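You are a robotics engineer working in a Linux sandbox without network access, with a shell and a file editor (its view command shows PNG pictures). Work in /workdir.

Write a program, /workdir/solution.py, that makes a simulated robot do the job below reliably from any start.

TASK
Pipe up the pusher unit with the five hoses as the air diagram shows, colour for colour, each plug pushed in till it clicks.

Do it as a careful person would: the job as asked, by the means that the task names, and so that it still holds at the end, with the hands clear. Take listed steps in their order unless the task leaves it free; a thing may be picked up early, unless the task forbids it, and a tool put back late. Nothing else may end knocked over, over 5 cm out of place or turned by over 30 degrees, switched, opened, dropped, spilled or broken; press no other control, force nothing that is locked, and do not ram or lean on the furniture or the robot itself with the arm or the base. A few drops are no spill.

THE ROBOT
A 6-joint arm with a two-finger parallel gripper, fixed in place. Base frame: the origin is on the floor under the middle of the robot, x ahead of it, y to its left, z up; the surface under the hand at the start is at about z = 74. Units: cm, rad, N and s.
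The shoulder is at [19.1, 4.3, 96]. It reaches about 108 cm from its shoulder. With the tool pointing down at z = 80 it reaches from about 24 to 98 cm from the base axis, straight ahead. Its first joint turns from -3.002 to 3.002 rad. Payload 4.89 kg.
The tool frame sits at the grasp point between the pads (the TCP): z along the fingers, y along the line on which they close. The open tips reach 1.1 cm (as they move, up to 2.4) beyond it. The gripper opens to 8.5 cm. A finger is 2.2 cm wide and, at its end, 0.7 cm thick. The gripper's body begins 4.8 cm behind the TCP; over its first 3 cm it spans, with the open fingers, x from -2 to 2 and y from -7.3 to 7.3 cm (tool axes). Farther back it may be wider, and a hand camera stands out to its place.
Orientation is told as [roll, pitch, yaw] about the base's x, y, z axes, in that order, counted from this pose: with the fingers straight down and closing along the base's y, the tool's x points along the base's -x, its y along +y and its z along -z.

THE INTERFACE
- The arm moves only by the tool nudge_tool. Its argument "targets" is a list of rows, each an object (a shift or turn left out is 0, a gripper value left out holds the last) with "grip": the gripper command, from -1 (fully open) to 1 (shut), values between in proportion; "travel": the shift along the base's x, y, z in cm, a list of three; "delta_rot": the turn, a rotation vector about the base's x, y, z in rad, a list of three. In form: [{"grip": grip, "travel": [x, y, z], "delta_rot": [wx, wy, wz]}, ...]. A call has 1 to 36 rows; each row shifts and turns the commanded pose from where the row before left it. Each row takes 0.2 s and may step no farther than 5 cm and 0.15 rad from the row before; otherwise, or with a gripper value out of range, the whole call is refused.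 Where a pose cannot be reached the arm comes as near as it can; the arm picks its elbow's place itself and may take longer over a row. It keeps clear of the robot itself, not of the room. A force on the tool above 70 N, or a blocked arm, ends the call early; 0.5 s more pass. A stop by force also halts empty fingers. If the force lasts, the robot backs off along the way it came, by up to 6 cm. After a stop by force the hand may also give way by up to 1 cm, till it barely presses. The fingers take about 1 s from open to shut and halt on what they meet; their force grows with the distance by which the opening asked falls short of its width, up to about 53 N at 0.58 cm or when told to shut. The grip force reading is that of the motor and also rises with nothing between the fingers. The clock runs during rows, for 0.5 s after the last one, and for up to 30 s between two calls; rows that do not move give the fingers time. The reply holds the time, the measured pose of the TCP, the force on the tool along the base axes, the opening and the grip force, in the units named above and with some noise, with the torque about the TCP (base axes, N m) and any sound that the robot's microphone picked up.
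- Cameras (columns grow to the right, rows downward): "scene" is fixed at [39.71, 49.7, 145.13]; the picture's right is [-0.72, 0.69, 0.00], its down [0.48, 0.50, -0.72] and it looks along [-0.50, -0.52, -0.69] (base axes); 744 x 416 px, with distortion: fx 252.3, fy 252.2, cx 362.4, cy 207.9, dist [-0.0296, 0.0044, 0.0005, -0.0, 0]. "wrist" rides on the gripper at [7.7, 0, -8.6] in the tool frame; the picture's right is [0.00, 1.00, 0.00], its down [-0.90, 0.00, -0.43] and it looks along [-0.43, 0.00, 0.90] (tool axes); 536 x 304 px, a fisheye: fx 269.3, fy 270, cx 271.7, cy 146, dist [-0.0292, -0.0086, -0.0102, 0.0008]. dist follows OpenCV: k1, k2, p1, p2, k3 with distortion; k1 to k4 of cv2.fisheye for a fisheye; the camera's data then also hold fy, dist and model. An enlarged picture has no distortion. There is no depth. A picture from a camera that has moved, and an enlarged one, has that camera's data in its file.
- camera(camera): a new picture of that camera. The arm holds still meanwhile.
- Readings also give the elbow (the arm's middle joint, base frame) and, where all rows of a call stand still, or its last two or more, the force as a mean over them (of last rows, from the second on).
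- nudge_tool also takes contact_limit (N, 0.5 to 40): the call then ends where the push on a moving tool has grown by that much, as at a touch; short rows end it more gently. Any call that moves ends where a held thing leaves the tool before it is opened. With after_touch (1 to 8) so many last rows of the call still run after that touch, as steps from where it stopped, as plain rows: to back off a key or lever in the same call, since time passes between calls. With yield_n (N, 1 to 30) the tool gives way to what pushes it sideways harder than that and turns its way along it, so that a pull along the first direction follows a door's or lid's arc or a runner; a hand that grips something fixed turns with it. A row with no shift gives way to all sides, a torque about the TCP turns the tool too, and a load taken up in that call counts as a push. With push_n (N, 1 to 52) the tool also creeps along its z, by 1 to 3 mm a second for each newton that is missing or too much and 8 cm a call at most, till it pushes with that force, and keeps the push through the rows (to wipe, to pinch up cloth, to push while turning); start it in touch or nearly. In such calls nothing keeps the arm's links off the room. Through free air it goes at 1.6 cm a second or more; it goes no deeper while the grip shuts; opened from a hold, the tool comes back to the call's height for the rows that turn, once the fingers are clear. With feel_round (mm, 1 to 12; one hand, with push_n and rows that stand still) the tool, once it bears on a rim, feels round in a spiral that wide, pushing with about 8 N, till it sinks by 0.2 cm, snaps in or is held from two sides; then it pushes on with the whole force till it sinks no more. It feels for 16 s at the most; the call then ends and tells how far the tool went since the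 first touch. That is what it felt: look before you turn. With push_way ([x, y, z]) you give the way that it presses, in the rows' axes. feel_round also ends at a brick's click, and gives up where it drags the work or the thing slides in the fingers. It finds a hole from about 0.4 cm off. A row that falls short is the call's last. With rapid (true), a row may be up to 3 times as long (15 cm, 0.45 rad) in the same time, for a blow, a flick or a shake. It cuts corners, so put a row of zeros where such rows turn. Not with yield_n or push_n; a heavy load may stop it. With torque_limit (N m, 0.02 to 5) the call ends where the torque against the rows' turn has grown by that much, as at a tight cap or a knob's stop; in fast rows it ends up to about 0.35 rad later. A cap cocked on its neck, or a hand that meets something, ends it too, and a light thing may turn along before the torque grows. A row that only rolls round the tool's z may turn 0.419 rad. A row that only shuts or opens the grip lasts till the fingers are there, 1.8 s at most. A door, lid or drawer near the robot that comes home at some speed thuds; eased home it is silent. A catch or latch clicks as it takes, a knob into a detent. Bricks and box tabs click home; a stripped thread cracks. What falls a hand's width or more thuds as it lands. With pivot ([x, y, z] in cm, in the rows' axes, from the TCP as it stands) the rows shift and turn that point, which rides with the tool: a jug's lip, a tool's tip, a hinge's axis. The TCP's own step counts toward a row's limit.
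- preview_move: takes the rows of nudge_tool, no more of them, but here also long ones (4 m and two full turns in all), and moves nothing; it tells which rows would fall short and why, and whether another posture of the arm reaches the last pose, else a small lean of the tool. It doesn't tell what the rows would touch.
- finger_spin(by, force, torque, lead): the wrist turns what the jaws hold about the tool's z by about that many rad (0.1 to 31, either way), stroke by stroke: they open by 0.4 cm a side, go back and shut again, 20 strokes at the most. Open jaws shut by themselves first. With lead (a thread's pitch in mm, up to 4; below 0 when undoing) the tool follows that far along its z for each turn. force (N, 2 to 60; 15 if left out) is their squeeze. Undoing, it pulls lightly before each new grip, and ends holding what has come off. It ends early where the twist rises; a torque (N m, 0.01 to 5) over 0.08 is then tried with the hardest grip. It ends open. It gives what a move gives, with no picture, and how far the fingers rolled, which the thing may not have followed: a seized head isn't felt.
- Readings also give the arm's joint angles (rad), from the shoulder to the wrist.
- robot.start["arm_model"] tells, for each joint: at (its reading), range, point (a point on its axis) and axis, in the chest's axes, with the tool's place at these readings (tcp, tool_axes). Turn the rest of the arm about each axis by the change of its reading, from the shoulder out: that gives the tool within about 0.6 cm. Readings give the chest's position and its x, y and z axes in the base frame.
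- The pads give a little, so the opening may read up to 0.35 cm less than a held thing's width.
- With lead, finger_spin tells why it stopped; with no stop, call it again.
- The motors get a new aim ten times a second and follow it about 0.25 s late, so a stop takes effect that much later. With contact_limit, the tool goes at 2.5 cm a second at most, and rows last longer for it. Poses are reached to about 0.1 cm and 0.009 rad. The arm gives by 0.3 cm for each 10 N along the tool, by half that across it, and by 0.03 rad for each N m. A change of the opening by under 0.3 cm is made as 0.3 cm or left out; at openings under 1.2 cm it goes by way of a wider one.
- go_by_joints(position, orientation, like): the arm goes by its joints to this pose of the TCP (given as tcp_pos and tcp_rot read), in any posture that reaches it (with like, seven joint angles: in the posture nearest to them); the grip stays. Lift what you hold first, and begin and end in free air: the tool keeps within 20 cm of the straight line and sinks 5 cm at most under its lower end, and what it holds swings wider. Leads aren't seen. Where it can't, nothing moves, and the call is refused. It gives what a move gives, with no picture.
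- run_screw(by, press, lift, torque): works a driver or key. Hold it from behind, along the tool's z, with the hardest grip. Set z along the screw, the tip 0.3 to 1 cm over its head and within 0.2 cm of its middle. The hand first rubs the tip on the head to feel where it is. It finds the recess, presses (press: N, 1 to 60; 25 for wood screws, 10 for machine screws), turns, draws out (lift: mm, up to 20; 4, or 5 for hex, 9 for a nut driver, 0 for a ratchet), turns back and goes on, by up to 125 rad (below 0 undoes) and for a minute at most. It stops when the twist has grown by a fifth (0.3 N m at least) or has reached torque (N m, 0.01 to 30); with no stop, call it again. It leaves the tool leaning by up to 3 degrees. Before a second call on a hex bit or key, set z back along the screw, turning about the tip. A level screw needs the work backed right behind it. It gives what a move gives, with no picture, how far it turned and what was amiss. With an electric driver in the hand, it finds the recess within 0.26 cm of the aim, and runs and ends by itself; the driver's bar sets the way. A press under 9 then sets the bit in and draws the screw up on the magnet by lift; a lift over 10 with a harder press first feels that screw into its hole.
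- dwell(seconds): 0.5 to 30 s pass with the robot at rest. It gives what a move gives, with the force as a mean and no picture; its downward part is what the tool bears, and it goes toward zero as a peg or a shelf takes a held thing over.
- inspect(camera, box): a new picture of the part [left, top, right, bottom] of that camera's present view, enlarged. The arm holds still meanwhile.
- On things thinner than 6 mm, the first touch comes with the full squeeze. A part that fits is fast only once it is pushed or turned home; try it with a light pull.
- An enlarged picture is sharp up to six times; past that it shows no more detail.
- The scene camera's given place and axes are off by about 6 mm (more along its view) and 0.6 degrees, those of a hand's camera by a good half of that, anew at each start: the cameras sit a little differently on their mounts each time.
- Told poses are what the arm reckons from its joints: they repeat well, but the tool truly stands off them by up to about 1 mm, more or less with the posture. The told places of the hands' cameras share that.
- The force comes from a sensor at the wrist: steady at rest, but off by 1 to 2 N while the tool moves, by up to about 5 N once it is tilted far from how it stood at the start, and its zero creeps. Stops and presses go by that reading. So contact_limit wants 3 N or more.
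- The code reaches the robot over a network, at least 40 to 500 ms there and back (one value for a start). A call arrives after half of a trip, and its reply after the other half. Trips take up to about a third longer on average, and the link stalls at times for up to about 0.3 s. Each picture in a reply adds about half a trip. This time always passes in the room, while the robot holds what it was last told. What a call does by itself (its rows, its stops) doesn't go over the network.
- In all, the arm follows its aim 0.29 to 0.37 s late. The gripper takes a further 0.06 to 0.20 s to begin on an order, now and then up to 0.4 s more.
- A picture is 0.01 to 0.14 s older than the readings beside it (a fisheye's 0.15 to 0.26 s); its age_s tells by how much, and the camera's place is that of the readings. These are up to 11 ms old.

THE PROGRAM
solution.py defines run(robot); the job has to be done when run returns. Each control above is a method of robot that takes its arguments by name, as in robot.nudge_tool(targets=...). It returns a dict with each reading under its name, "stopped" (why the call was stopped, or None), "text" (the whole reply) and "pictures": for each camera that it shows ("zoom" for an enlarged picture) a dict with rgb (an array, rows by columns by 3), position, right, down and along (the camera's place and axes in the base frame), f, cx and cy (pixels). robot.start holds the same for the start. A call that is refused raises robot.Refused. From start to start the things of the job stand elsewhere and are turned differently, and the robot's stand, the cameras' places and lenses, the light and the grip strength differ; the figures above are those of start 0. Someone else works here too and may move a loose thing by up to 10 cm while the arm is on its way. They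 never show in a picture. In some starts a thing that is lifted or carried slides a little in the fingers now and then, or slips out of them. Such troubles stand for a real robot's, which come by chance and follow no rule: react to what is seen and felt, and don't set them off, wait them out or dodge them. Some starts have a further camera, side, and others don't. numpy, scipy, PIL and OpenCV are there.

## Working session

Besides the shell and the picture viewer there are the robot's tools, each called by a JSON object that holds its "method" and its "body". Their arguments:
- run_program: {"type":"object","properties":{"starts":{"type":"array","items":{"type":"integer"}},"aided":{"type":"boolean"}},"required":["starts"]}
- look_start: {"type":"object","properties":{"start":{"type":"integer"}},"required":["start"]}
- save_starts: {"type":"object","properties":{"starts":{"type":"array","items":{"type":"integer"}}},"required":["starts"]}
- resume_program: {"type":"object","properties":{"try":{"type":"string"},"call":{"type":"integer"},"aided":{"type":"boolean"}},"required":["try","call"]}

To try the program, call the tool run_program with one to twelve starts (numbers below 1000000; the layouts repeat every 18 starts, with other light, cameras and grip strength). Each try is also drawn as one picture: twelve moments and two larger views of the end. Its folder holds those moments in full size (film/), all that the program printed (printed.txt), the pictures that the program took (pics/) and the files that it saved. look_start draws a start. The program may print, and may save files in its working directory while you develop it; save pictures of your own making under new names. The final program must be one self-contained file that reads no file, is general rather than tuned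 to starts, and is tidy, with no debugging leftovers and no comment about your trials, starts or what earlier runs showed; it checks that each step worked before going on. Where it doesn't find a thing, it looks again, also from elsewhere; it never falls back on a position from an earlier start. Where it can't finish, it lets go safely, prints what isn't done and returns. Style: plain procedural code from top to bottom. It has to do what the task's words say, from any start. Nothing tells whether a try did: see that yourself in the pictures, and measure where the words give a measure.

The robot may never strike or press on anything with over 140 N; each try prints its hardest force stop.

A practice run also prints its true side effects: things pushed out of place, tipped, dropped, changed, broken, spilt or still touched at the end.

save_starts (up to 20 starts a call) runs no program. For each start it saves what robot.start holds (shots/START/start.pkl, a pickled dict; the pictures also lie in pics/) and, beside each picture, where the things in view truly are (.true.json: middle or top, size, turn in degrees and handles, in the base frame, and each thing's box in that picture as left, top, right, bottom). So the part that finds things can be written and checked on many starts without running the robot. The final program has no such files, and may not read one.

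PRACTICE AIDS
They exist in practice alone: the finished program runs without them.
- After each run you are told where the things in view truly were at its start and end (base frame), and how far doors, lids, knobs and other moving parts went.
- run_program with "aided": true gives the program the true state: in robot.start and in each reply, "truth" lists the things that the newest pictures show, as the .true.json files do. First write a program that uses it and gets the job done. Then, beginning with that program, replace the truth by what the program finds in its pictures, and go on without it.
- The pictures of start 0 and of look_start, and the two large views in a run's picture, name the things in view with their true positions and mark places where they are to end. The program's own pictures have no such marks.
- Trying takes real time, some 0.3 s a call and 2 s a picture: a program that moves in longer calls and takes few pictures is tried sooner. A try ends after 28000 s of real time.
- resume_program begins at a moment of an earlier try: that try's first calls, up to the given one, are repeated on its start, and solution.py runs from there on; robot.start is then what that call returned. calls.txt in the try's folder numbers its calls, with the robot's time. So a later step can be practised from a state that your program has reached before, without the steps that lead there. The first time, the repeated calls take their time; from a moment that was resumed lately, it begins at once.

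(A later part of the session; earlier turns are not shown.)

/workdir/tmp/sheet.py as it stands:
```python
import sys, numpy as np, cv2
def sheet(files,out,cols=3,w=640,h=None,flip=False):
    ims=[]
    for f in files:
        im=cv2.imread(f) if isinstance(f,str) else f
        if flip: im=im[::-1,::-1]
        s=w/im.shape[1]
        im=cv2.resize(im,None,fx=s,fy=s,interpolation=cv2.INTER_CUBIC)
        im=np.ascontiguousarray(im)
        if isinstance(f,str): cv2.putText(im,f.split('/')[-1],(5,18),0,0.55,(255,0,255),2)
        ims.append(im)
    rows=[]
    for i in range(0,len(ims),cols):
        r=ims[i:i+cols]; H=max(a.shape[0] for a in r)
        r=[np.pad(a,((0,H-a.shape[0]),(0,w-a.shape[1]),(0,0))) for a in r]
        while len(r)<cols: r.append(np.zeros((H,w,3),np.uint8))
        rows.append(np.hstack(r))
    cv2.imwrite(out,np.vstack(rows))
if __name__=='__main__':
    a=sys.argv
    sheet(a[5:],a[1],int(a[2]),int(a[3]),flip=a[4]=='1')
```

View /workdir/tmp/s.png

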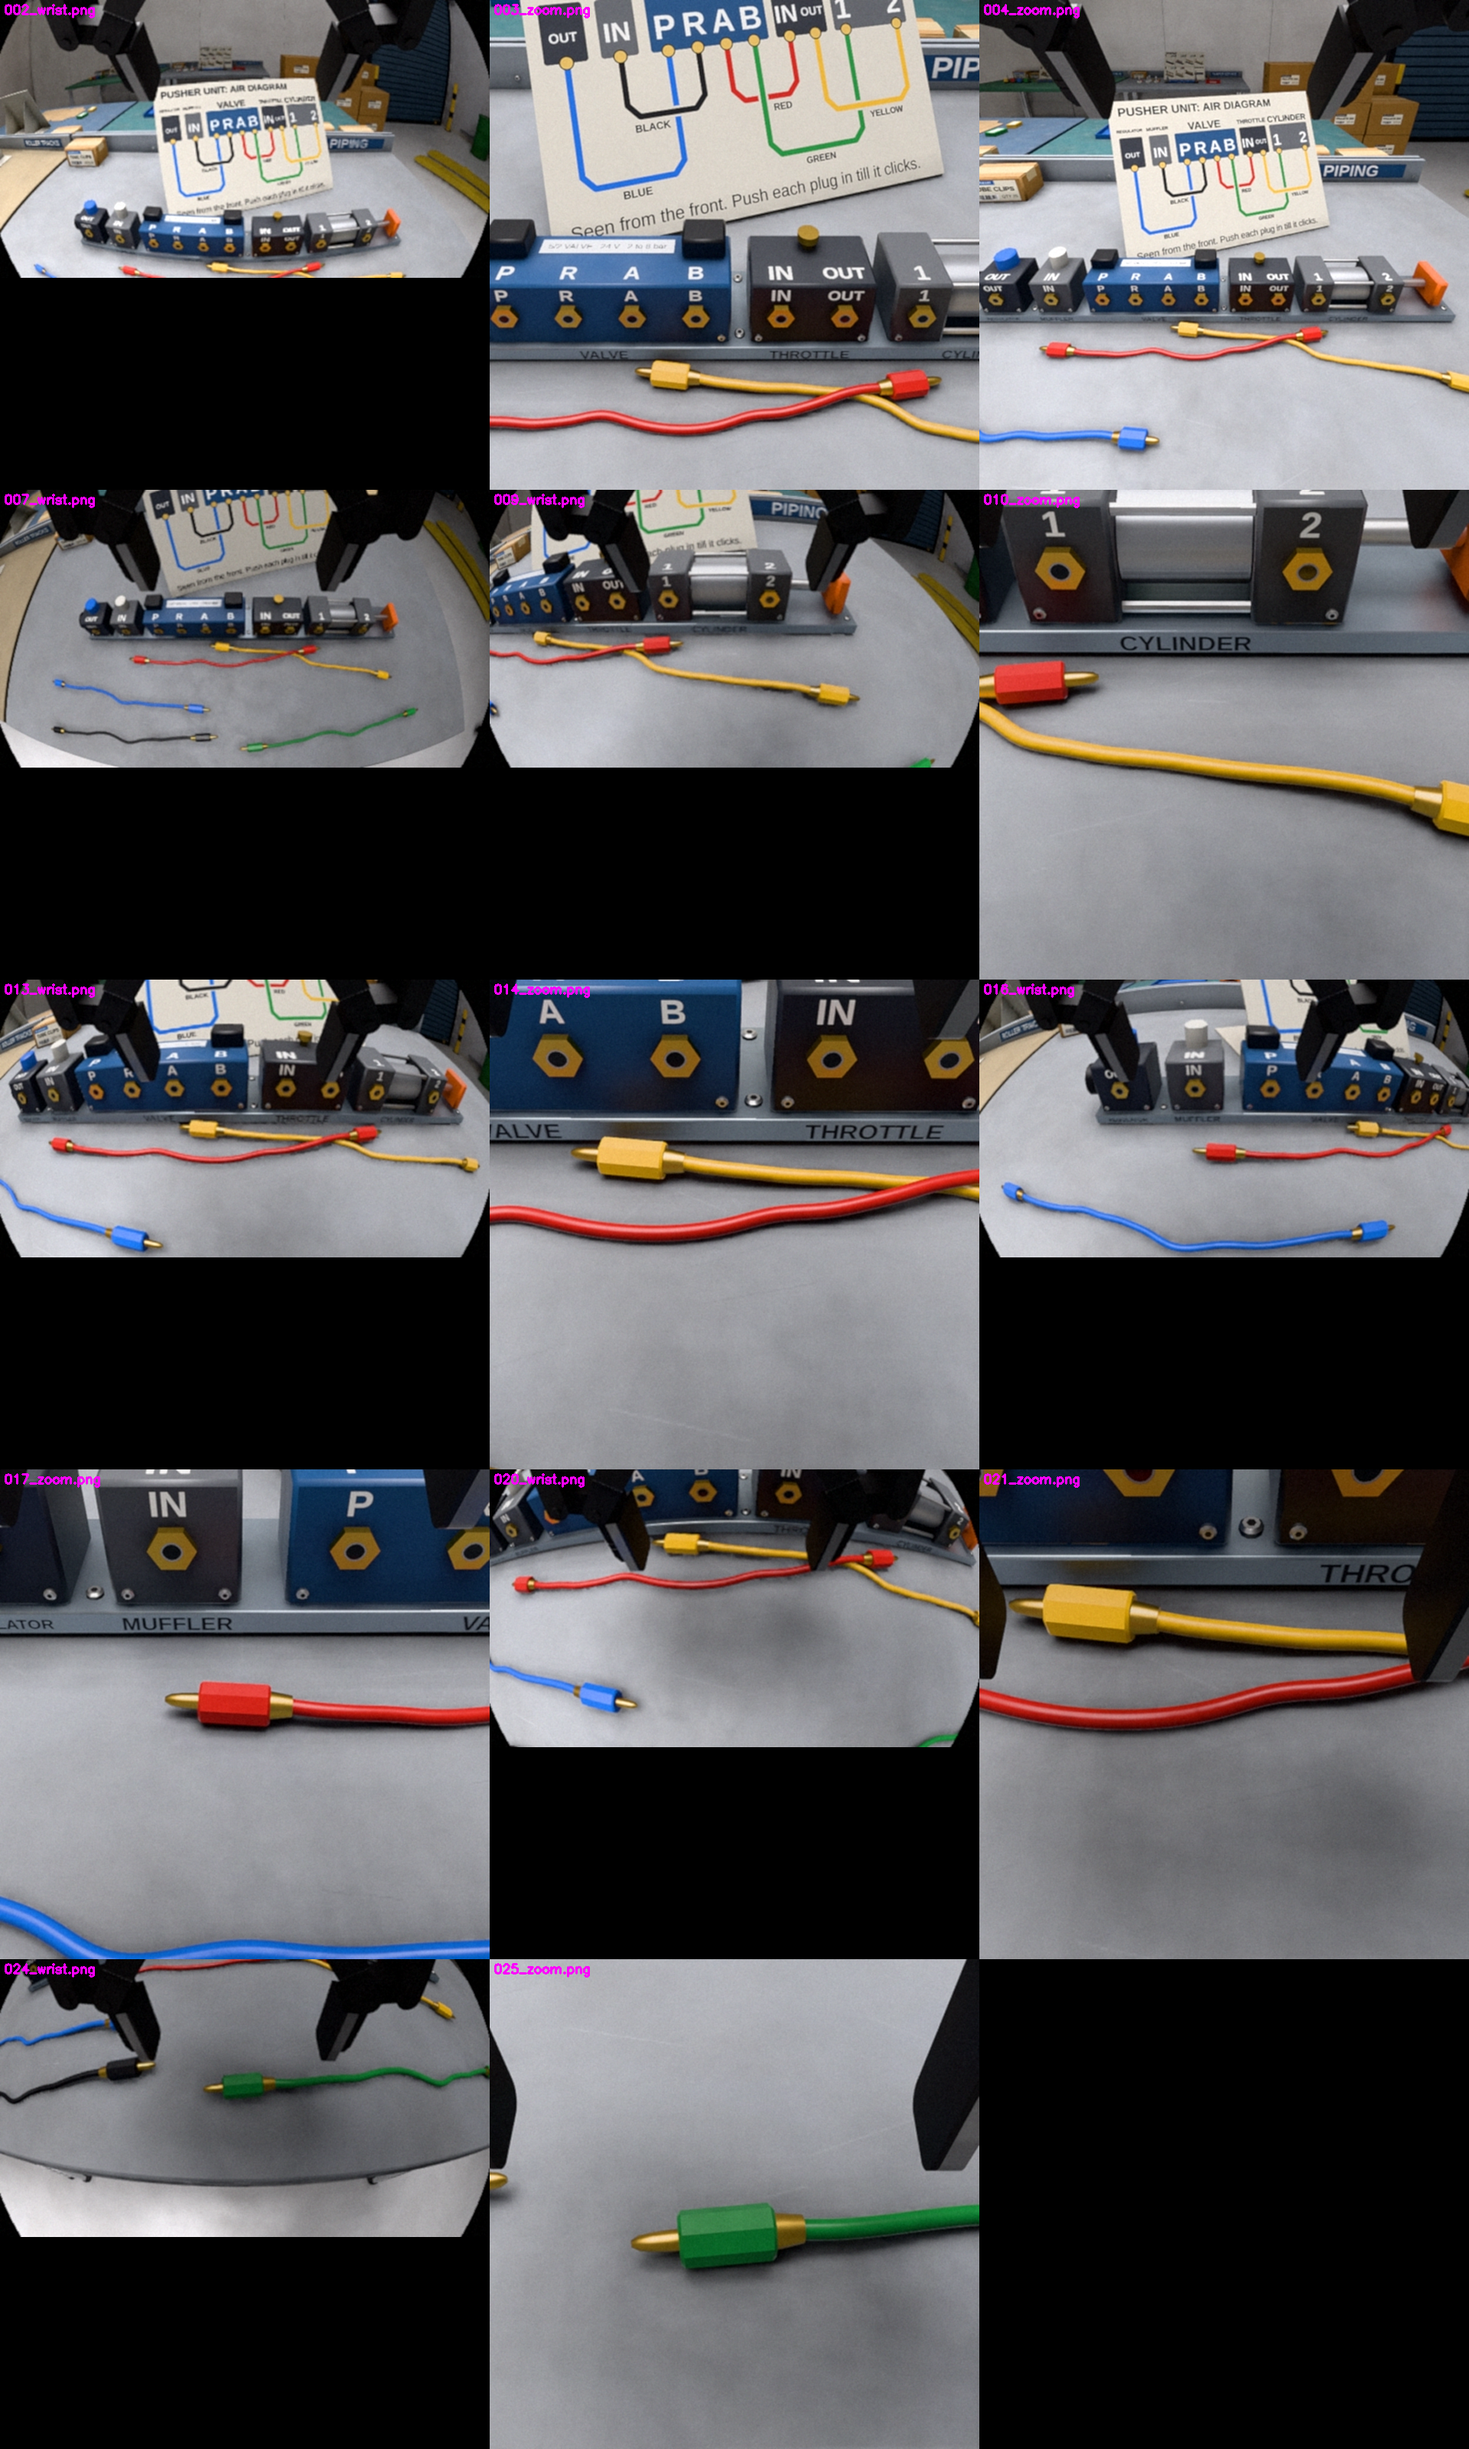

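```bash
cd /workdir; cat > tmp/geo.py <<'E'
import numpy as np, cv2, json, pickle
def load(f):
    p=json.load(open(f[:-4]+'.json')); p={k:(np.array(v) if isinstance(v,list) else v) for k,v in p.items()}
    p['rgb']=cv2.imread(f)[:,:,::-1].copy(); return p
def axes(p):
    u,s,vt=np.linalg.svd(np.stack([p['right'],p['down'],p['along']],1)); return u@vt
def project(p,X):
    c=(np.asarray(X,float)-p['position'])@axes(p)
    if p.get('model')=='fisheye':
        r=np.hypot(c[...,0],c[...,1])+1e-12; t=np.arctan2(r,c[...,2]); k=p['dist']
        td=t*(1+k[0]*t**2+k[1]*t**4+k[2]*t**6+k[3]*t**8)
        x,y=c[...,0]/r*td,c[...,1]/r*td
    else:
        x,y=c[...,0]/c[...,2],c[...,1]/c[...,2]
        if p.get('model')=='radial':
            k=p['dist']; r2=x*x+y*y; g=1+k[0]*r2+k[1]*r2**2+k[4]*r2**3
            x,y=x*g+2*k[2]*x*y+k[3]*(r2+2*x*x),y*g+k[2]*(r2+2*y*y)+2*k[3]*x*y
    return np.stack([x*p['f']+p['cx'],y*p.get('fy',p['f'])+p['cy']],-1)
def warp(p,o,a,b,ra,rb,res):
    A,B=np.meshgrid(np.arange(*ra,res),np.arange(*rb,res))
    uv=project(p,o+A[...,None]*a+B[...,None]*b).astype(np.float32)
    return cv2.remap(p['rgb'],uv[...,0],uv[...,1],cv2.INTER_CUBIC)
E
cat > tmp/m1.py <<'E'
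import sys; sys.path.insert(0,'tmp')
from geo import *
c=np.array([65.1,-45.2,74]); yaw=-np.pi/4
f=np.array([np.cos(yaw),np.sin(yaw),0]); l=np.array([-f[1],f[0],0]); z=np.array([0,0,1.])
d=pickle.load(open('runs/003_start0/snap5.pkl','rb')); print({k:v for k,v in d['pictures']['zoom'].items() if k!='rgb'}); print(d.keys())
for n in ['002_wrist','003_zoom','004_zoom','007_wrist','009_wrist','010_zoom','013_wrist','014_zoom','016_wrist','017_zoom']:
    p=load(f'runs/003_start0/pics/{n}.png')
    res=0.025
    w=warp(p,c-f*2.8,-l,-z,(-35,35),(-7,-1.5),res)
    hsv=cv2.cvtColor(w,cv2.COLOR_RGB2HSV)
    m=((hsv[...,0]>12)&(hsv[...,0]<30)&(hsv[...,1]>110)&(hsv[...,2]>50)).astype(np.uint8)
    cs,_=cv2.findContours(m,cv2.RETR_EXTERNAL,cv2.CHAIN_APPROX_NONE)
    out=[]
    for k in cs:
        if cv2.contourArea(k)*res*res>1.2:
            M=cv2.moments(k); x,y,ww,hh=cv2.boundingRect(k)
            out.append((round(M['m10']/M['m00']*res-35,2),round(7-M['m01']/M['m00']*res,2),round(ww*res,2),round(hh*res,2)))
    print(n,((p['position']-c)@np.stack([-l,f,z],1)).round(1),sorted(out))
E
python3 tmp/m1.py
```

```text
{'position': array([ 35.14, -43.61,  91.06]), 'right': array([7.054e-01, 7.088e-01, 2.000e-04]), 'down': array([ 0.4708, -0.4688,  0.7474]), 'along': array([ 0.5298, -0.5272, -0.6644]), 'f': 642.4, 'cx': 279.0, 'cy': 354.3, 'age_s': 0.23}
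dict_keys(['stopped', 'text', '2.39 times; it has an f, cx and cy of its own', 'truth', 'pictures'])
002_wrist [  0.1 -31.4  36.7] [(-30.53, 3.96, 2.3, 2.65), (-22.73, 4.04, 2.08, 2.38), (-15.66, 4.0, 1.73, 2.02), (-11.02, 4.03, 1.68, 1.98), (-6.41, 4.0, 1.8, 2.18), (-1.88, 3.9, 1.93, 2.5), (4.26, 3.97, 2.27, 2.98), (8.8, 3.98, 2.2, 2.83), (14.44, 3.92, 2.4, 2.83), (24.07, 3.94, 2.43, 2.65)]
003_zoom [  0.1 -31.4  36.7] [(-15.74, 4.07, 1.95, 2.23), (-11.14, 4.08, 1.93, 2.23), (-6.54, 4.06, 1.93, 2.25), (-1.96, 4.04, 2.0, 2.27), (4.17, 4.05, 2.05, 2.33), (8.75, 4.05, 2.02, 2.3), (14.34, 4.05, 2.05, 2.27)]
004_zoom [  0.1 -31.4  36.7] [(-30.58, 4.05, 2.12, 2.48), (-22.86, 4.09, 2.0, 2.55), (-15.68, 4.05, 1.93, 2.23), (-11.08, 4.07, 1.88, 2.2), (-6.5, 4.05, 1.9, 2.33), (-1.93, 4.02, 1.95, 2.5), (4.19, 4.05, 2.18, 2.73), (8.77, 4.04, 2.2, 2.58), (14.37, 4.05, 2.18, 2.6), (24.01, 4.03, 2.2, 2.55), (30.31, 5.24, 1.65, 1.98)]
007_wrist [  0.1 -22.7  43.6] [(-30.82, 3.1, 2.08, 2.3), (-23.06, 3.04, 1.88, 2.27), (-15.73, 3.19, 1.58, 1.95), (-11.12, 3.29, 1.55, 1.68), (-6.47, 3.51, 1.73, 2.6), (-1.88, 3.1, 1.83, 2.0), (4.33, 3.53, 1.88, 3.2), (8.95, 3.63, 1.78, 3.08), (14.64, 3.62, 1.8, 3.12), (24.4, 3.39, 2.08, 3.23)]
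009_wrist [ 20.1 -22.3  17. ] [(-16.07, 4.26, 1.8, 1.58), (-11.6, 4.2, 1.88, 1.88), (-7.0, 4.19, 1.88, 1.93), (-2.42, 4.15, 1.98, 2.05), (3.67, 4.13, 2.2, 2.18), (8.31, 4.13, 2.15, 2.15), (13.98, 4.15, 2.12, 2.15), (23.78, 4.12, 2.12, 2.08)]
010_zoom [ 20.1 -22.3  17.1] [(13.95, 4.22, 2.02, 2.02), (23.72, 4.2, 2.02, 2.0)]
013_wrist [ -0.  -22.4  17. ] [(-30.8, 4.21, 2.4, 2.12), (-23.04, 4.16, 2.15, 2.23), (-15.78, 4.13, 2.0, 2.0), (-11.15, 4.1, 1.98, 2.0), (-6.49, 4.08, 1.93, 2.0), (-1.88, 4.06, 1.93, 2.08), (4.33, 4.05, 2.08, 2.12), (8.98, 4.0, 2.12, 2.1), (14.66, 4.02, 2.18, 2.12), (24.38, 4.02, 2.4, 2.05)]
014_zoom [ -0.  -22.4  17. ] [(-6.56, 4.17, 1.95, 1.98), (-1.93, 4.15, 1.98, 2.0), (4.26, 4.15, 2.02, 2.02), (8.91, 4.08, 2.0, 1.98)]
016_wrist [-20.  -22.3  17. ] [(-30.17, 4.06, 2.08, 2.12), (-22.38, 4.07, 2.1, 2.15), (-15.14, 4.04, 1.95, 2.05), (-10.49, 4.02, 1.95, 2.05), (-5.84, 3.98, 2.02, 2.08), (-1.2, 3.97, 2.05, 2.08), (5.03, 3.97, 2.38, 2.12), (9.64, 3.95, 2.5, 2.15), (15.21, 3.97, 2.78, 2.12)]
017_zoom [-19.9 -22.3  17. ] [(-22.43, 4.11, 2.02, 2.05), (-15.19, 4.09, 1.95, 1.98), (-10.6, 4.06, 1.78, 2.0)]
```

```bash
cd /workdir; cat > tmp/explib.py <<'E'
import numpy as np, pickle
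from scipy.spatial.transform import Rotation as Rot
S={}
Z=np.array([0,0,1.])
def Q(yaw,pitch=0): return Rot.from_euler('xyz',[0,pitch,yaw])
def note(r,tag=''):
    S['r']=r
    t=[l for l in r['text'].split('\n') if not l.startswith(('chest','elbow','joints allow','joint angles'))]
    print(tag,' | '.join(t))
    return r
def gripv(w): return float(np.clip(1-2*w/8.5,-1,1))
def go(p,q,grip=None,step=4,tag='go',still=0,**kw):
    r=S['r']; p0=np.array(r['tcp_pos']); q0=Rot.from_euler('xyz',r['tcp_rot'])
    d=np.array(p)-p0; w=(q*q0.inv()).as_rotvec()
    n=int(max(1,np.ceil(np.linalg.norm(d)/step),np.ceil(np.linalg.norm(w)/0.12)))
    row=dict(travel=list(d/n),delta_rot=list(w/n))
    if grip is not None: row['grip']=grip
    return note(S['robot'].nudge_tool(targets=[row]*n+[dict(travel=[0,0,0])]*still,**kw),f'{tag} {np.round(p,2)}')
def rows(t,tag='rows',**kw): return note(S['robot'].nudge_tool(targets=t,**kw),tag)
def snap(box=None):
    r=S['robot'].camera(camera='wrist') if box is None else S['robot'].inspect(camera='wrist',box=box)
    return r
def plugs(r): print([(t['name'],t['centre'],t['yaw'],t['tilt'],t['foot_top_z']) for t in r.get('truth',[]) if 'plug' in t['name'] and 'green' in t['name']])
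E
cat > tmp/e1.py <<'E'
def run(robot):
    S['robot']=robot; S['r']=robot.start
    c=np.array([65.1,-45.2,74]); yaw=-np.pi/4
    f=np.array([np.cos(yaw),np.sin(yaw),0]); l=np.array([-f[1],f[0],0])
    py=np.radians(51); a=np.array([np.cos(py),np.sin(py),0]); P=np.array([46.7,-29.8,74.74])
    go(P+Z*10-a*0.3,Q(py),gripv(3)); 
    rows([dict(travel=[0,0,0])]*2); rows([dict(travel=[0,0,0])]*2); rows([dict(travel=[0.05,0,0])]); rows([dict(travel=[0.05,0,0])]);rows([dict(travel=[-0.1,0,0])])
    snap(); snap([200,80,340,220])
    go(P+Z*3.5-a*0.3,Q(py)); go(P+Z*3.5-a*0.3,Q(py)); snap(); snap([220,130,320,230])
    r=go(P+Z*1-a*0.3,Q(py),contact_limit=4,step=0.2)
    p=np.array(r['tcp_pos'])
    go(p+Z*0.25,Q(py))
    rows([dict(grip=1)]); plugs(snap([220,160,320,260])); snap()
    go(p+Z*10,Q(py)); plugs(snap([220,160,320,260]))
    port=c+l*1.9+Z*4.05-f*2.5
    go(port-f*8+Z*10,Q(yaw)); plugs(snap())
    go(port-f*5+Z*1.8,Q(yaw)); go(port-f*5+Z*1.8,Q(yaw)); plugs(snap()); snap([200,160,340,300])
    go(port-f*3.5+Z*1.8,Q(yaw)); plugs(snap([220,180,320,280]))
E
cat tmp/explib.py tmp/e1.py > solution.py
```

```text
(no output)
```

{"method": "run_program", "body": {"starts": [0], "aided": true}}

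```text
start 0: the program ran to its end; ended at 31 s after 27 calls; force stops 0; side effects: pu hose green a is still touched; picture: runs/004_start0/film.png
truly, at the start (base frame, cm): blue hose middle [71.0, -16.7, 74.4]; blue hose plug middle [83.7, -5.7, 74.7], turned -49.0 degrees; blue hose plug middle [58.4, -27.7, 74.7], turned -49.0 degrees; black hose middle [64.4, -12.1, 74.4]; black hose plug middle [75.1, 0.8, 74.7], turned -39.0 degrees; black hose plug middle [53.8, -25.1, 74.7], turned -39.0 degrees; red hose middle [61.7, -37.1, 74.5]; red hose plug middle [73.5, -25.2, 74.7], turned -49.0 degrees; red hose plug middle [51.5, -50.3, 74.8], turned -41.0 degrees; green hose middle [36.0, -42.7, 74.4]; green hose plug middle [46.7, -29.8, 74.7], turned -39.0 degrees; green hose plug middle [25.4, -55.7, 74.7], turned -39.0 degrees; yellow hose middle [50.4, -48.5, 74.4]; yellow hose plug middle [64.0, -38.8, 74.7], turned -52.0 degrees; yellow hose plug middle [36.1, -57.3, 74.7], turned -61.0 degrees; pusher unit middle [65.1, -45.2, 78.8], turned -135.0 degrees
truly, at the end (base frame, cm): blue hose middle [71.0, -16.7, 74.4]; blue hose plug middle [83.7, -5.7, 74.7], turned -49.0 degrees; blue hose plug middle [58.4, -27.7, 74.7], turned -49.0 degrees; black hose middle [64.4, -12.1, 74.4]; black hose plug middle [75.1, 0.8, 74.7], turned -39.0 degrees; black hose plug middle [53.8, -25.1, 74.7], turned -39.0 degrees; red hose middle [61.7, -37.1, 74.5]; red hose plug middle [73.5, -25.2, 74.7], turned -49.0 degrees; red hose plug middle [51.5, -50.3, 74.8], turned -41.0 degrees; green hose middle [51.1, -27.3, 75.6]; green hose plug middle [62.1, -39.5, 78.0], turned -137.0 degrees; green hose plug middle [41.9, -16.3, 68.2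], turned 161.0 degrees; yellow hose middle [50.4, -48.5, 74.4]; yellow hose plug middle [64.0, -38.8, 74.7], turned -52.0 degrees; yellow hose plug middle [36.1, -57.3, 74.7], turned -61.0 degrees; pusher unit middle [65.1, -45.2, 78.8], turned -135.0 degrees
4 | grasp_force: 0.0
go [ 46.51 -30.03  75.74] time: 16.1 | tcp_pos: [46.52, -30.08, 76.35] | tcp_rot: [-0.005, 0.002, 0.894] | contact_force: [0.3, 0.1, 0.5] | ft_torque: [-0.01, 0.04, 0.01] | width: 3.04 | grasp_force: 0.1 | stopped in row 12: the force on the tool changed by as much as was asked; the commanded pose now lies on the row's line, as far along as the tool got
go [ 46.52 -30.08  76.6 ] time: 17.2 | tcp_pos: [46.52, -30.06, 76.54] | tcp_rot: [-0.005, 0.004, 0.883] | contact_force: [0.7, -0.3, -0.1] | ft_torque: [0.04, 0.09, 0.0] | width: 3.04 | grasp_force: 0.0
rows time: 19.1 | tcp_pos: [46.54, -30.09, 76.56] | tcp_rot: [0.0, 0.002, 0.883] | contact_force: [0.3, -0.1, 0.3] | mean force: [0.24, 0.02, 0.22] | ft_torque: [0.03, 0.03, 0.0] | width: 1.48 | grasp_force: 53.0
[('green hose plug', [46.7, -29.9, 74.7], -40.0, 90, [73.7, 75.8]), ('green hose plug', [25.4, -55.7, 74.7], -39.0, 90, [73.7, 75.8])]
go [ 46.52 -30.08  86.35] time: 21.4 | tcp_pos: [46.46, -30.07, 86.44] | tcp_rot: [0.003, 0.001, 0.894] | contact_force: [0.3, -0.1, -0.4] | ft_torque: [0.01, 0.04, 0.0] | width: 1.48 | grasp_force: 52.8
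[('green hose plug', [46.7, -29.8, 84.6], -39.0, 90, [83.5, 85.6]), ('green hose plug', [26.4, -54.5, 75.0], -70.0, 76, [73.4, 76.6])]
go [ 59.02 -36.43  88.05] time: 25.9 | tcp_pos: [59.08, -36.39, 87.9] | tcp_rot: [-0.003, -0.002, -0.789] | contact_force: [0.1, 0.6, -0.9] | ft_torque: [-0.08, 0.02, 0.0] | width: 1.48 | grasp_force: 53.2
[('green hose plug', [59.3, -36.6, 86.1], -134.0, 90, [85.0, 87.1]), ('green hose plug', [44.3, -17.6, 66.1], 154.0, 22, [63.5, 68.7])]
go [ 61.14 -38.55  79.85] time: 27.8 | tcp_pos: [61.11, -38.61, 79.84] | tcp_rot: [0.002, -0.002, -0.783] | contact_force: [0.3, -0.2, -0.3] | ft_torque: [0.08, 0.07, 0.01] | width: 1.48 | grasp_force: 53.1
go [ 61.14 -38.55  79.85] time: 29.0 | tcp_pos: [61.18, -38.51, 79.88] | tcp_rot: [0.002, -0.002, -0.783] | contact_force: [0.3, -0.1, -0.5] | ft_torque: [0.05, 0.07, 0.0] | width: 1.48 | grasp_force: 52.8
[('green hose plug', [61.4, -38.8, 78.0], -134.0, 90, [77.0, 79.1]), ('green hose plug', [41.8, -15.9, 67.2], 158.0, 37, [64.7, 69.7])]
go [ 62.2  -39.61  79.85] time: 30.9 | tcp_pos: [61.85, -39.27, 79.84] | tcp_rot: [0.0, 0.012, -0.785] | contact_force: [-11.4, 10.8, 2.7] | ft_torque: [0.1, 0.24, -0.03] | width: 1.48 | grasp_force: 52.2
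[('green hose plug', [62.1, -39.5, 78.0], -136.0, 89, [76.9, 79.1]), ('green hose plug', [41.8, -16.3, 68.3], 161.0, 42, [65.8, 70.7])]
```

```bash
cd /workdir; head -9 runs/004_start0/printed.txt | cut -c1-150; ls runs/004_start0/pics/*.png; python3 tmp/sheet.py tmp/s.png 4 400 1 $(ls runs/004_start0/pics/*.png | tail -n +4 | grep zoom) $(ls runs/004_start0/pics/*.png | tail -n 6 | grep wrist)
```

```text
go [ 46.51 -30.03  84.74] time: 2.4 | tcp_pos: [46.52, -30.04, 84.76] | tcp_rot: [0.0, 0.005, 0.885] | contact_force: [0.7, 0.1, 0.1] | ft_torque: [-0
rows time: 3.8 | tcp_pos: [46.48, -30.05, 84.77] | tcp_rot: [-0.002, 0.003, 0.883] | contact_force: [0.5, -0.2, -0.2] | mean force: [0.52, -0.1, 0.24]
rows time: 5.1 | tcp_pos: [46.48, -30.05, 84.77] | tcp_rot: [-0.002, 0.003, 0.883] | contact_force: [0.6, 0.1, 0.4] | mean force: [0.49, -0.12, 0.21] 
rows time: 6.2 | tcp_pos: [46.48, -30.05, 84.77] | tcp_rot: [-0.002, 0.003, 0.883] | contact_force: [0.2, 0.0, 0.0] | ft_torque: [0.0, 0.02, 0.01] | w
rows time: 7.4 | tcp_pos: [46.61, -30.04, 84.75] | tcp_rot: [-0.002, 0.003, 0.883] | contact_force: [0.5, -0.3, 0.4] | ft_torque: [0.04, 0.05, 0.0] | 
rows time: 8.6 | tcp_pos: [46.47, -30.05, 84.77] | tcp_rot: [-0.002, 0.003, 0.883] | contact_force: [0.6, 0.2, 0.2] | ft_torque: [-0.04, 0.08, 0.01] |
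go [ 46.51 -30.03  78.24] time: 10.8 | tcp_pos: [46.54, -29.96, 78.22] | tcp_rot: [0.003, -0.007, 0.894] | contact_force: [0.2, -0.7, 0.2] | ft_torque
go [ 46.51 -30.03  78.24] time: 11.9 | tcp_pos: [46.47, -30.06, 78.26] | tcp_rot: [0.004, 0.001, 0.894] | contact_force: [0.5, -0.1, -0.3] | ft_torque
go [ 46.51 -30.03  75.74] time: 16.1 | tcp_pos: [46.52, -30.08, 76.35] | tcp_rot: [-0.005, 0.002, 0.894] | contact_force: [0.3, 0.1, 0.5] | ft_torque:
runs/004_start0/pics/000_scene.png
runs/004_start0/pics/000_wrist.png
runs/004_start0/pics/008_wrist.png
runs/004_start0/pics/009_zoom.png
runs/004_start0/pics/013_wrist.png
runs/004_start0/pics/014_zoom.png
runs/004_start0/pics/019_zoom.png
runs/004_start0/pics/020_wrist.png
runs/004_start0/pics/023_zoom.png
runs/004_start0/pics/025_wrist.png
runs/004_start0/pics/029_wrist.png
runs/004_start0/pics/030_zoom.png
runs/004_start0/pics/032_zoom.png
```

View /workdir/tmp/s.png

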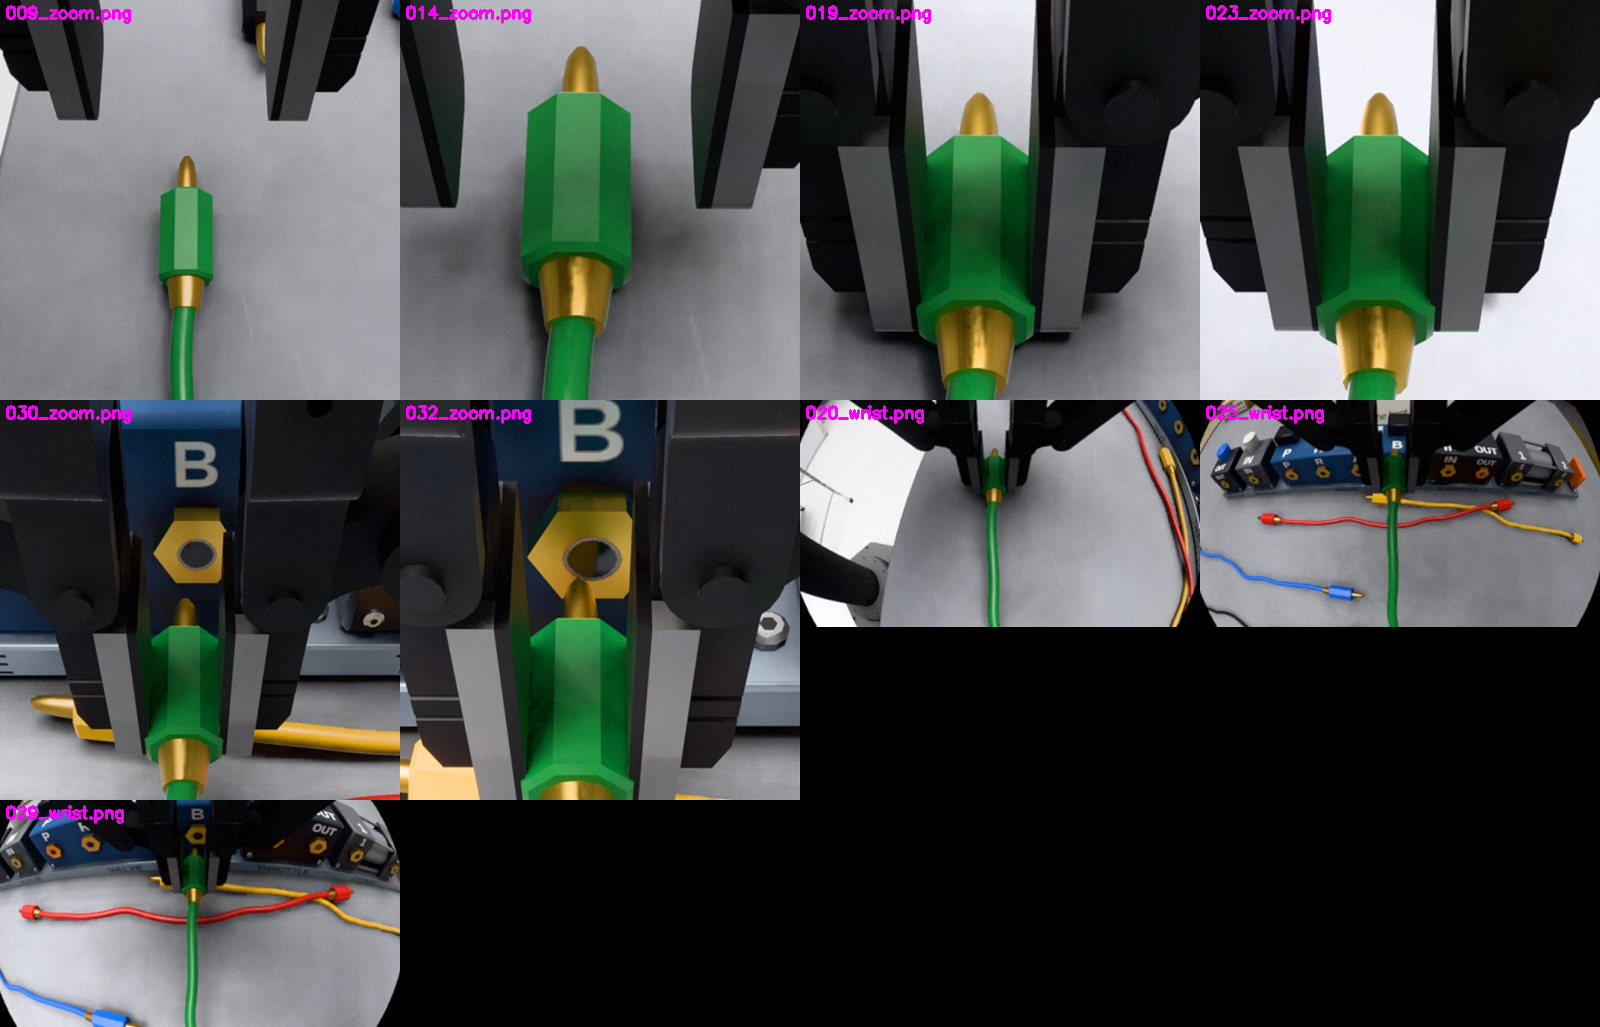

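```bash
cd /workdir; ls runs/004_start0/film; python3 - <<'E'
import sys; sys.path.insert(0,'tmp')
from sheet import *
import glob
fs=sorted(glob.glob('runs/004_start0/film/*.png'))
print(cv2.imread(fs[0]).shape)
ims=[]
for f in fs[6:]:
    im=cv2.imread(f); h,w=im.shape[:2]; ims.append(im[int(h*.3):,:int(w*.45)])
sheet(ims,'tmp/s.png',3,450)
E
```

```text
00_0s.png
01_5s.png
02_5s.png
03_11s.png
04_11s.png
05_16s.png
06_16s.png
07_21s.png
08_21s.png
09_28s.png
10_28s.png
11_31s.png
(400, 640, 3)
```

View /workdir/tmp/s.png

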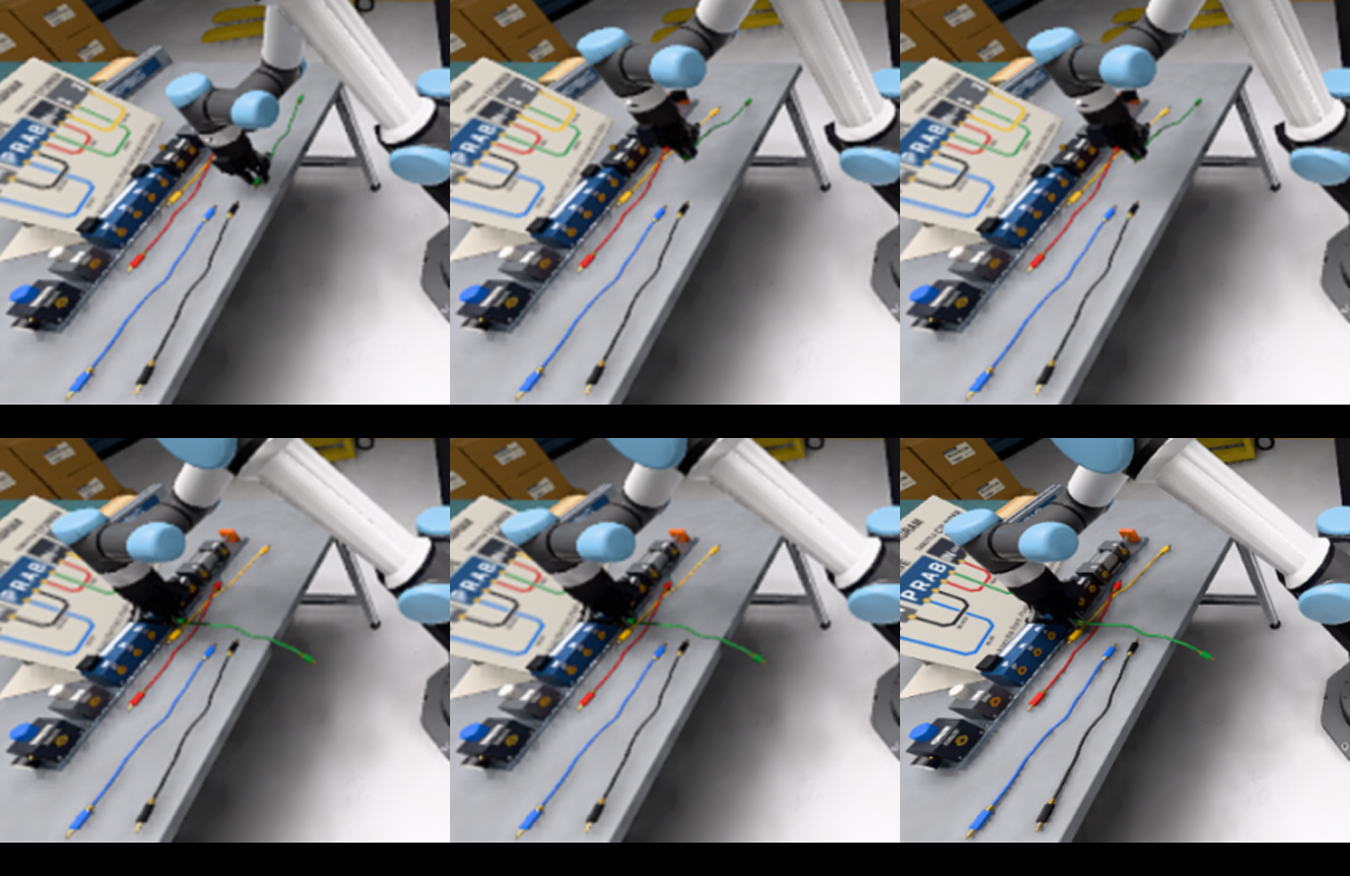

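```bash
cd /workdir; cat > tmp/e2.py <<'E'
def run(robot):
    S['robot']=robot; S['r']=robot.start
    c=np.array([65.1,-45.2,74]); yaw=-np.pi/4
    f=np.array([np.cos(yaw),np.sin(yaw),0]); l=np.array([-f[1],f[0],0])
    def loc(r):
        o=[]
        for t in r.get('truth',[]):
            if 'plug' in t['name'] and 'green' in t['name']:
                d=np.array(t['centre'])-c; o.append((round(-d@l,1),round(d@f,1),round(d[2],1),t['yaw'],t['tilt']))
        print('   green',o)
    def look(): loc(robot.camera(camera='scene'))
    py=np.radians(51); a=np.array([np.cos(py),np.sin(py),0]); P=np.array([46.7,-29.8,74.74])
    go(P+Z*10-a*0.3,Q(py),gripv(3)); 
    go(P+Z*1.8-a*0.3,Q(py)); go(P+Z*1.8-a*0.3,Q(py));
    rows([dict(grip=1)]); 
    go(P+Z*5.3-a*0.3,Q(py)); look()
    port=c+l*1.65+Z*4.15-f*3.8
    go(port-f*5+Z*1.8,Q(py),step=2); look()
    for k in (1,2,3):
        go(port-f*5+Z*1.8,Q(py+(yaw-py)*k/3)); look()
    go(port-f*3.2+Z*1.8,Q(yaw)); snap([220,180,320,280])
    for k in range(14):
        r=rows([dict(travel=list(f*0.2))]); print('  F',np.round(np.array(r['contact_force'])@np.stack([-l,f,Z],1),1), np.round((np.array(r['tcp_pos'])-c)@np.stack([-l,f,Z],1),2))
        if np.array(r['contact_force'])@f<-45: break
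    snap([220,180,320,280]); look()
    rows([dict(grip=gripv(2.6))]); snap([220,180,320,280])
    rows([dict(travel=[0,0,4])]*2); snap([200,100,340,240]); 
    go(c-f*18+Z*30,Q(yaw)); loc(snap())
E
cat tmp/explib.py tmp/e2.py > solution.py
```

```text
(no output)
```

{"method": "run_program", "body": {"starts": [0], "aided": true}}

```text
start 0: the program ran to its end; ended at 45 s after 38 calls; force stops 0; side effects: none; picture: runs/005_start0/film.png
truly, at the start (base frame, cm): blue hose middle [71.0, -16.7, 74.4]; blue hose plug middle [83.7, -5.7, 74.7], turned -49.0 degrees; blue hose plug middle [58.4, -27.7, 74.7], turned -49.0 degrees; black hose middle [64.4, -12.1, 74.4]; black hose plug middle [75.1, 0.8, 74.7], turned -39.0 degrees; black hose plug middle [53.8, -25.1, 74.7], turned -39.0 degrees; red hose middle [61.7, -37.1, 74.5]; red hose plug middle [73.5, -25.2, 74.7], turned -49.0 degrees; red hose plug middle [51.5, -50.3, 74.8], turned -41.0 degrees; green hose middle [36.0, -42.7, 74.4]; green hose plug middle [46.7, -29.8, 74.7], turned -39.0 degrees; green hose plug middle [25.4, -55.7, 74.7], turned -39.0 degrees; yellow hose middle [50.4, -48.5, 74.4]; yellow hose plug middle [64.0, -38.8, 74.7], turned -52.0 degrees; yellow hose plug middle [36.1, -57.3, 74.7], turned -61.0 degrees; pusher unit middle [65.1, -45.2, 78.8], turned -135.0 degrees
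truly, at the end (base frame, cm): blue hose middle [71.0, -16.7, 74.4]; blue hose plug middle [83.7, -5.7, 74.7], turned -49.0 degrees; blue hose plug middle [58.4, -27.7, 74.7], turned -49.0 degrees; black hose middle [64.4, -12.1, 74.4]; black hose plug middle [75.1, 0.8, 74.7], turned -39.0 degrees; black hose plug middle [53.8, -25.1, 74.7], turned -39.0 degrees; red hose middle [61.7, -37.1, 74.5]; red hose plug middle [73.5, -25.2, 74.7], turned -49.0 degrees; red hose plug middle [51.5, -50.3, 74.8], turned -41.0 degrees; green hose middle [48.1, -35.3, 76.0]; green hose plug middle [62.8, -40.6, 78.5], turned -134.0 degrees; green hose plug middle [32.0, -37.1, 74.8], turned -75.0 degrees; yellow hose middle [50.4, -48.5, 74.4]; yellow hose plug middle [64.0, -38.8, 74.7], turned -52.0 degrees; yellow hose plug middle [36.1, -57.3, 74.7], turned -61.0 degrees; pusher unit middle [65.1, -45.2, 78.8], turned -135.0 degrees
s time: 29.5 | tcp_pos: [62.28, -39.96, 80.17] | tcp_rot: [0.0, 0.006, -0.784] | contact_force: [-8.2, 6.7, 8.1] | ft_torque: [-0.01, 0.08, -0.02] | width: 1.48 | grasp_force: 52.7
  F [  1.1 -10.5   8.1] [-1.71 -5.7   6.17]
rows time: 30.6 | tcp_pos: [62.31, -39.98, 80.17] | tcp_rot: [0.0, 0.007, -0.784] | contact_force: [-10.1, 8.9, 7.3] | ft_torque: [0.05, 0.09, 0.0] | width: 1.48 | grasp_force: 53.1
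  F [  0.8 -13.4   7.3] [-1.72 -5.66  6.17]
rows time: 31.7 | tcp_pos: [62.4, -40.06, 80.22] | tcp_rot: [0.0, 0.011, -0.784] | contact_force: [-14.0, 12.0, 8.1] | ft_torque: [0.05, 0.08, 0.0] | width: 1.48 | grasp_force: 52.2
  F [  1.4 -18.4   8.1] [-1.73 -5.54  6.22]
rows time: 32.9 | tcp_pos: [62.54, -40.2, 80.23] | tcp_rot: [-0.002, 0.011, -0.784] | contact_force: [-12.6, 11.3, 7.5] | ft_torque: [0.08, 0.17, -0.01] | width: 1.48 | grasp_force: 52.5
  F [  0.9 -16.9   7.5] [-1.73 -5.35  6.23]
rows time: 34.0 | tcp_pos: [62.68, -40.36, 80.2] | tcp_rot: [0.0, 0.011, -0.784] | contact_force: [-11.8, 10.4, 7.2] | ft_torque: [0.09, 0.14, 0.0] | width: 1.48 | grasp_force: 53.1 | heard: snap
  F [  1.  -15.7   7.2] [-1.71 -5.13  6.2 ]
rows time: 35.1 | tcp_pos: [62.72, -40.39, 80.22] | tcp_rot: [-0.002, 0.018, -0.784] | contact_force: [-17.7, 15.2, 8.5] | ft_torque: [0.16, 0.17, 0.0] | width: 1.48 | grasp_force: 52.9
  F [  1.8 -23.3   8.5] [-1.72 -5.08  6.22]
rows time: 36.3 | tcp_pos: [62.73, -40.4, 80.22] | tcp_rot: [-0.002, 0.021, -0.782] | contact_force: [-20.4, 18.2, 11.4] | ft_torque: [0.18, 0.28, 0.02] | width: 1.48 | grasp_force: 53.1
  F [  1.6 -27.3  11.4] [-1.72 -5.07  6.22]
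   green [(np.float64(-1.6), np.float64(-4.9), np.float64(4.5), -134.0, 90), (np.float64(17.7), np.float64(-29.1), np.float64(0.8), -75.0, 90)]
rows time: 39.6 | tcp_pos: [62.73, -40.4, 80.23] | tcp_rot: [-0.002, 0.023, -0.782] | contact_force: [0.3, 0.3, 0.0] | mean force: [0.13, 0.15, -0.1] | ft_torque: [-0.03, 0.04, 0.0] | width: 2.64 | grasp_force: 0.1
rows time: 41.5 | tcp_pos: [63.28, -40.96, 87.96] | tcp_rot: [-0.002, 0.003, -0.782] | contact_force: [0.0, -0.2, -0.1] | ft_torque: [0.03, 0.01, -0.01] | width: 2.64 | grasp_force: 0.1
go [ 52.37 -32.47 104.  ] time: 44.0 | tcp_pos: [52.27, -32.51, 103.97] | tcp_rot: [0.0, 0.0, -0.791] | contact_force: [0.6, -0.3, 0.0] | ft_torque: [0.07, 0.09, -0.02] | width: 2.64 | grasp_force: 0.0
   green [(np.float64(-1.6), np.float64(-4.9), np.float64(4.5), -134.0, 90), (np.float64(17.7), np.float64(-29.1), np.float64(0.8), -75.0, 90)]
```

```bash
cd /workdir; grep -E "^  +(F|green)" runs/005_start0/printed.txt | sed 's/np.float64//g'; python3 tmp/sheet.py tmp/s.png 3 440 1 $(ls runs/005_start0/pics/*zoom.png) $(ls runs/005_start0/pics/*wrist.png | tail -n 1)
```

```text
   green [((2.2), (-24.0), (4.3), -38.0, 91), ((35.2), (-20.6), (0.7), -40.0, 90)]
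   green [((-1.9), (-8.7), (4.2), -39.0, 90), ((29.1), (-18.5), (0.7), -76.0, 90)]
   green [((-1.8), (-8.6), (4.2), -71.0, 90), ((29.8), (-18.5), (0.7), -59.0, 90)]
   green [((-1.8), (-8.6), (4.2), -102.0, 90), ((27.4), (-19.4), (0.8), -44.0, 90)]
   green [((-1.6), (-8.6), (4.2), -134.0, 90), ((20.4), (-28.6), (0.8), -59.0, 90)]
  F [-0.4  0.2 -0.2] [-1.68 -6.84  5.94]
  F [-0.4  0.1 -0.3] [-1.7  -6.65  5.92]
  F [-0.4  0.4 -0.2] [-1.73 -6.43  6.01]
  F [-0.1 -4.3  1.4] [-1.7  -6.36  6.01]
  F [  0.4 -10.8   4.5] [-1.7  -6.34  6.02]
  F [  1.1 -16.5   6.1] [-1.71 -6.34  6.04]
  F [  1.  -22.1   7.9] [-1.72 -6.31  6.06]
  F [  1.1 -10.5   8.1] [-1.71 -5.7   6.17]
  F [  0.8 -13.4   7.3] [-1.72 -5.66  6.17]
  F [  1.4 -18.4   8.1] [-1.73 -5.54  6.22]
  F [  0.9 -16.9   7.5] [-1.73 -5.35  6.23]
  F [  1.  -15.7   7.2] [-1.71 -5.13  6.2 ]
  F [  1.8 -23.3   8.5] [-1.72 -5.08  6.22]
  F [  1.6 -27.3  11.4] [-1.72 -5.07  6.22]
   green [((-1.6), (-4.9), (4.5), -134.0, 90), ((17.7), (-29.1), (0.8), -75.0, 90)]
   green [((-1.6), (-4.9), (4.5), -134.0, 90), ((17.7), (-29.1), (0.8), -75.0, 90)]
```

View /workdir/tmp/s.png

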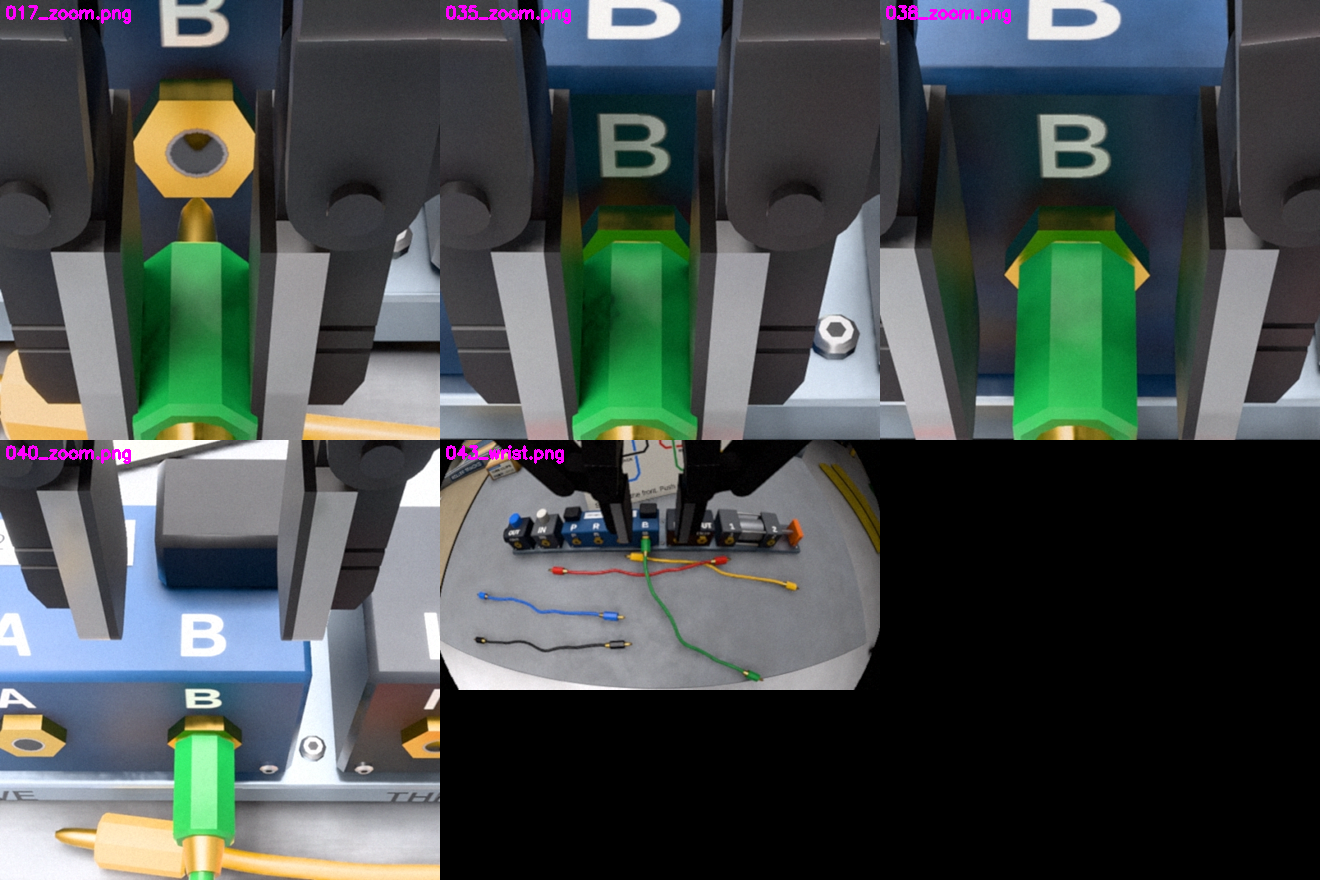

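```bash
cd /workdir; cat > tmp/e3.py <<'E'
def run(robot):
    S['robot']=robot; S['r']=robot.start
    p=np.array(robot.start['tcp_pos']); az0=np.arctan2(p[1],p[0])
    for az in (az0,np.radians(-42)):
        go([55*np.cos(az),55*np.sin(az),114],Q(az,0),-1,still=2)
        r=snap()
    print(r['truth'])
    pickle.dump(r,open('over.pkl','wb'))
    pickle.dump(robot.camera(camera='scene'),open('scene.pkl','wb'))
E
cat tmp/explib.py tmp/e3.py > solution.py
```

```text
(no output)
```

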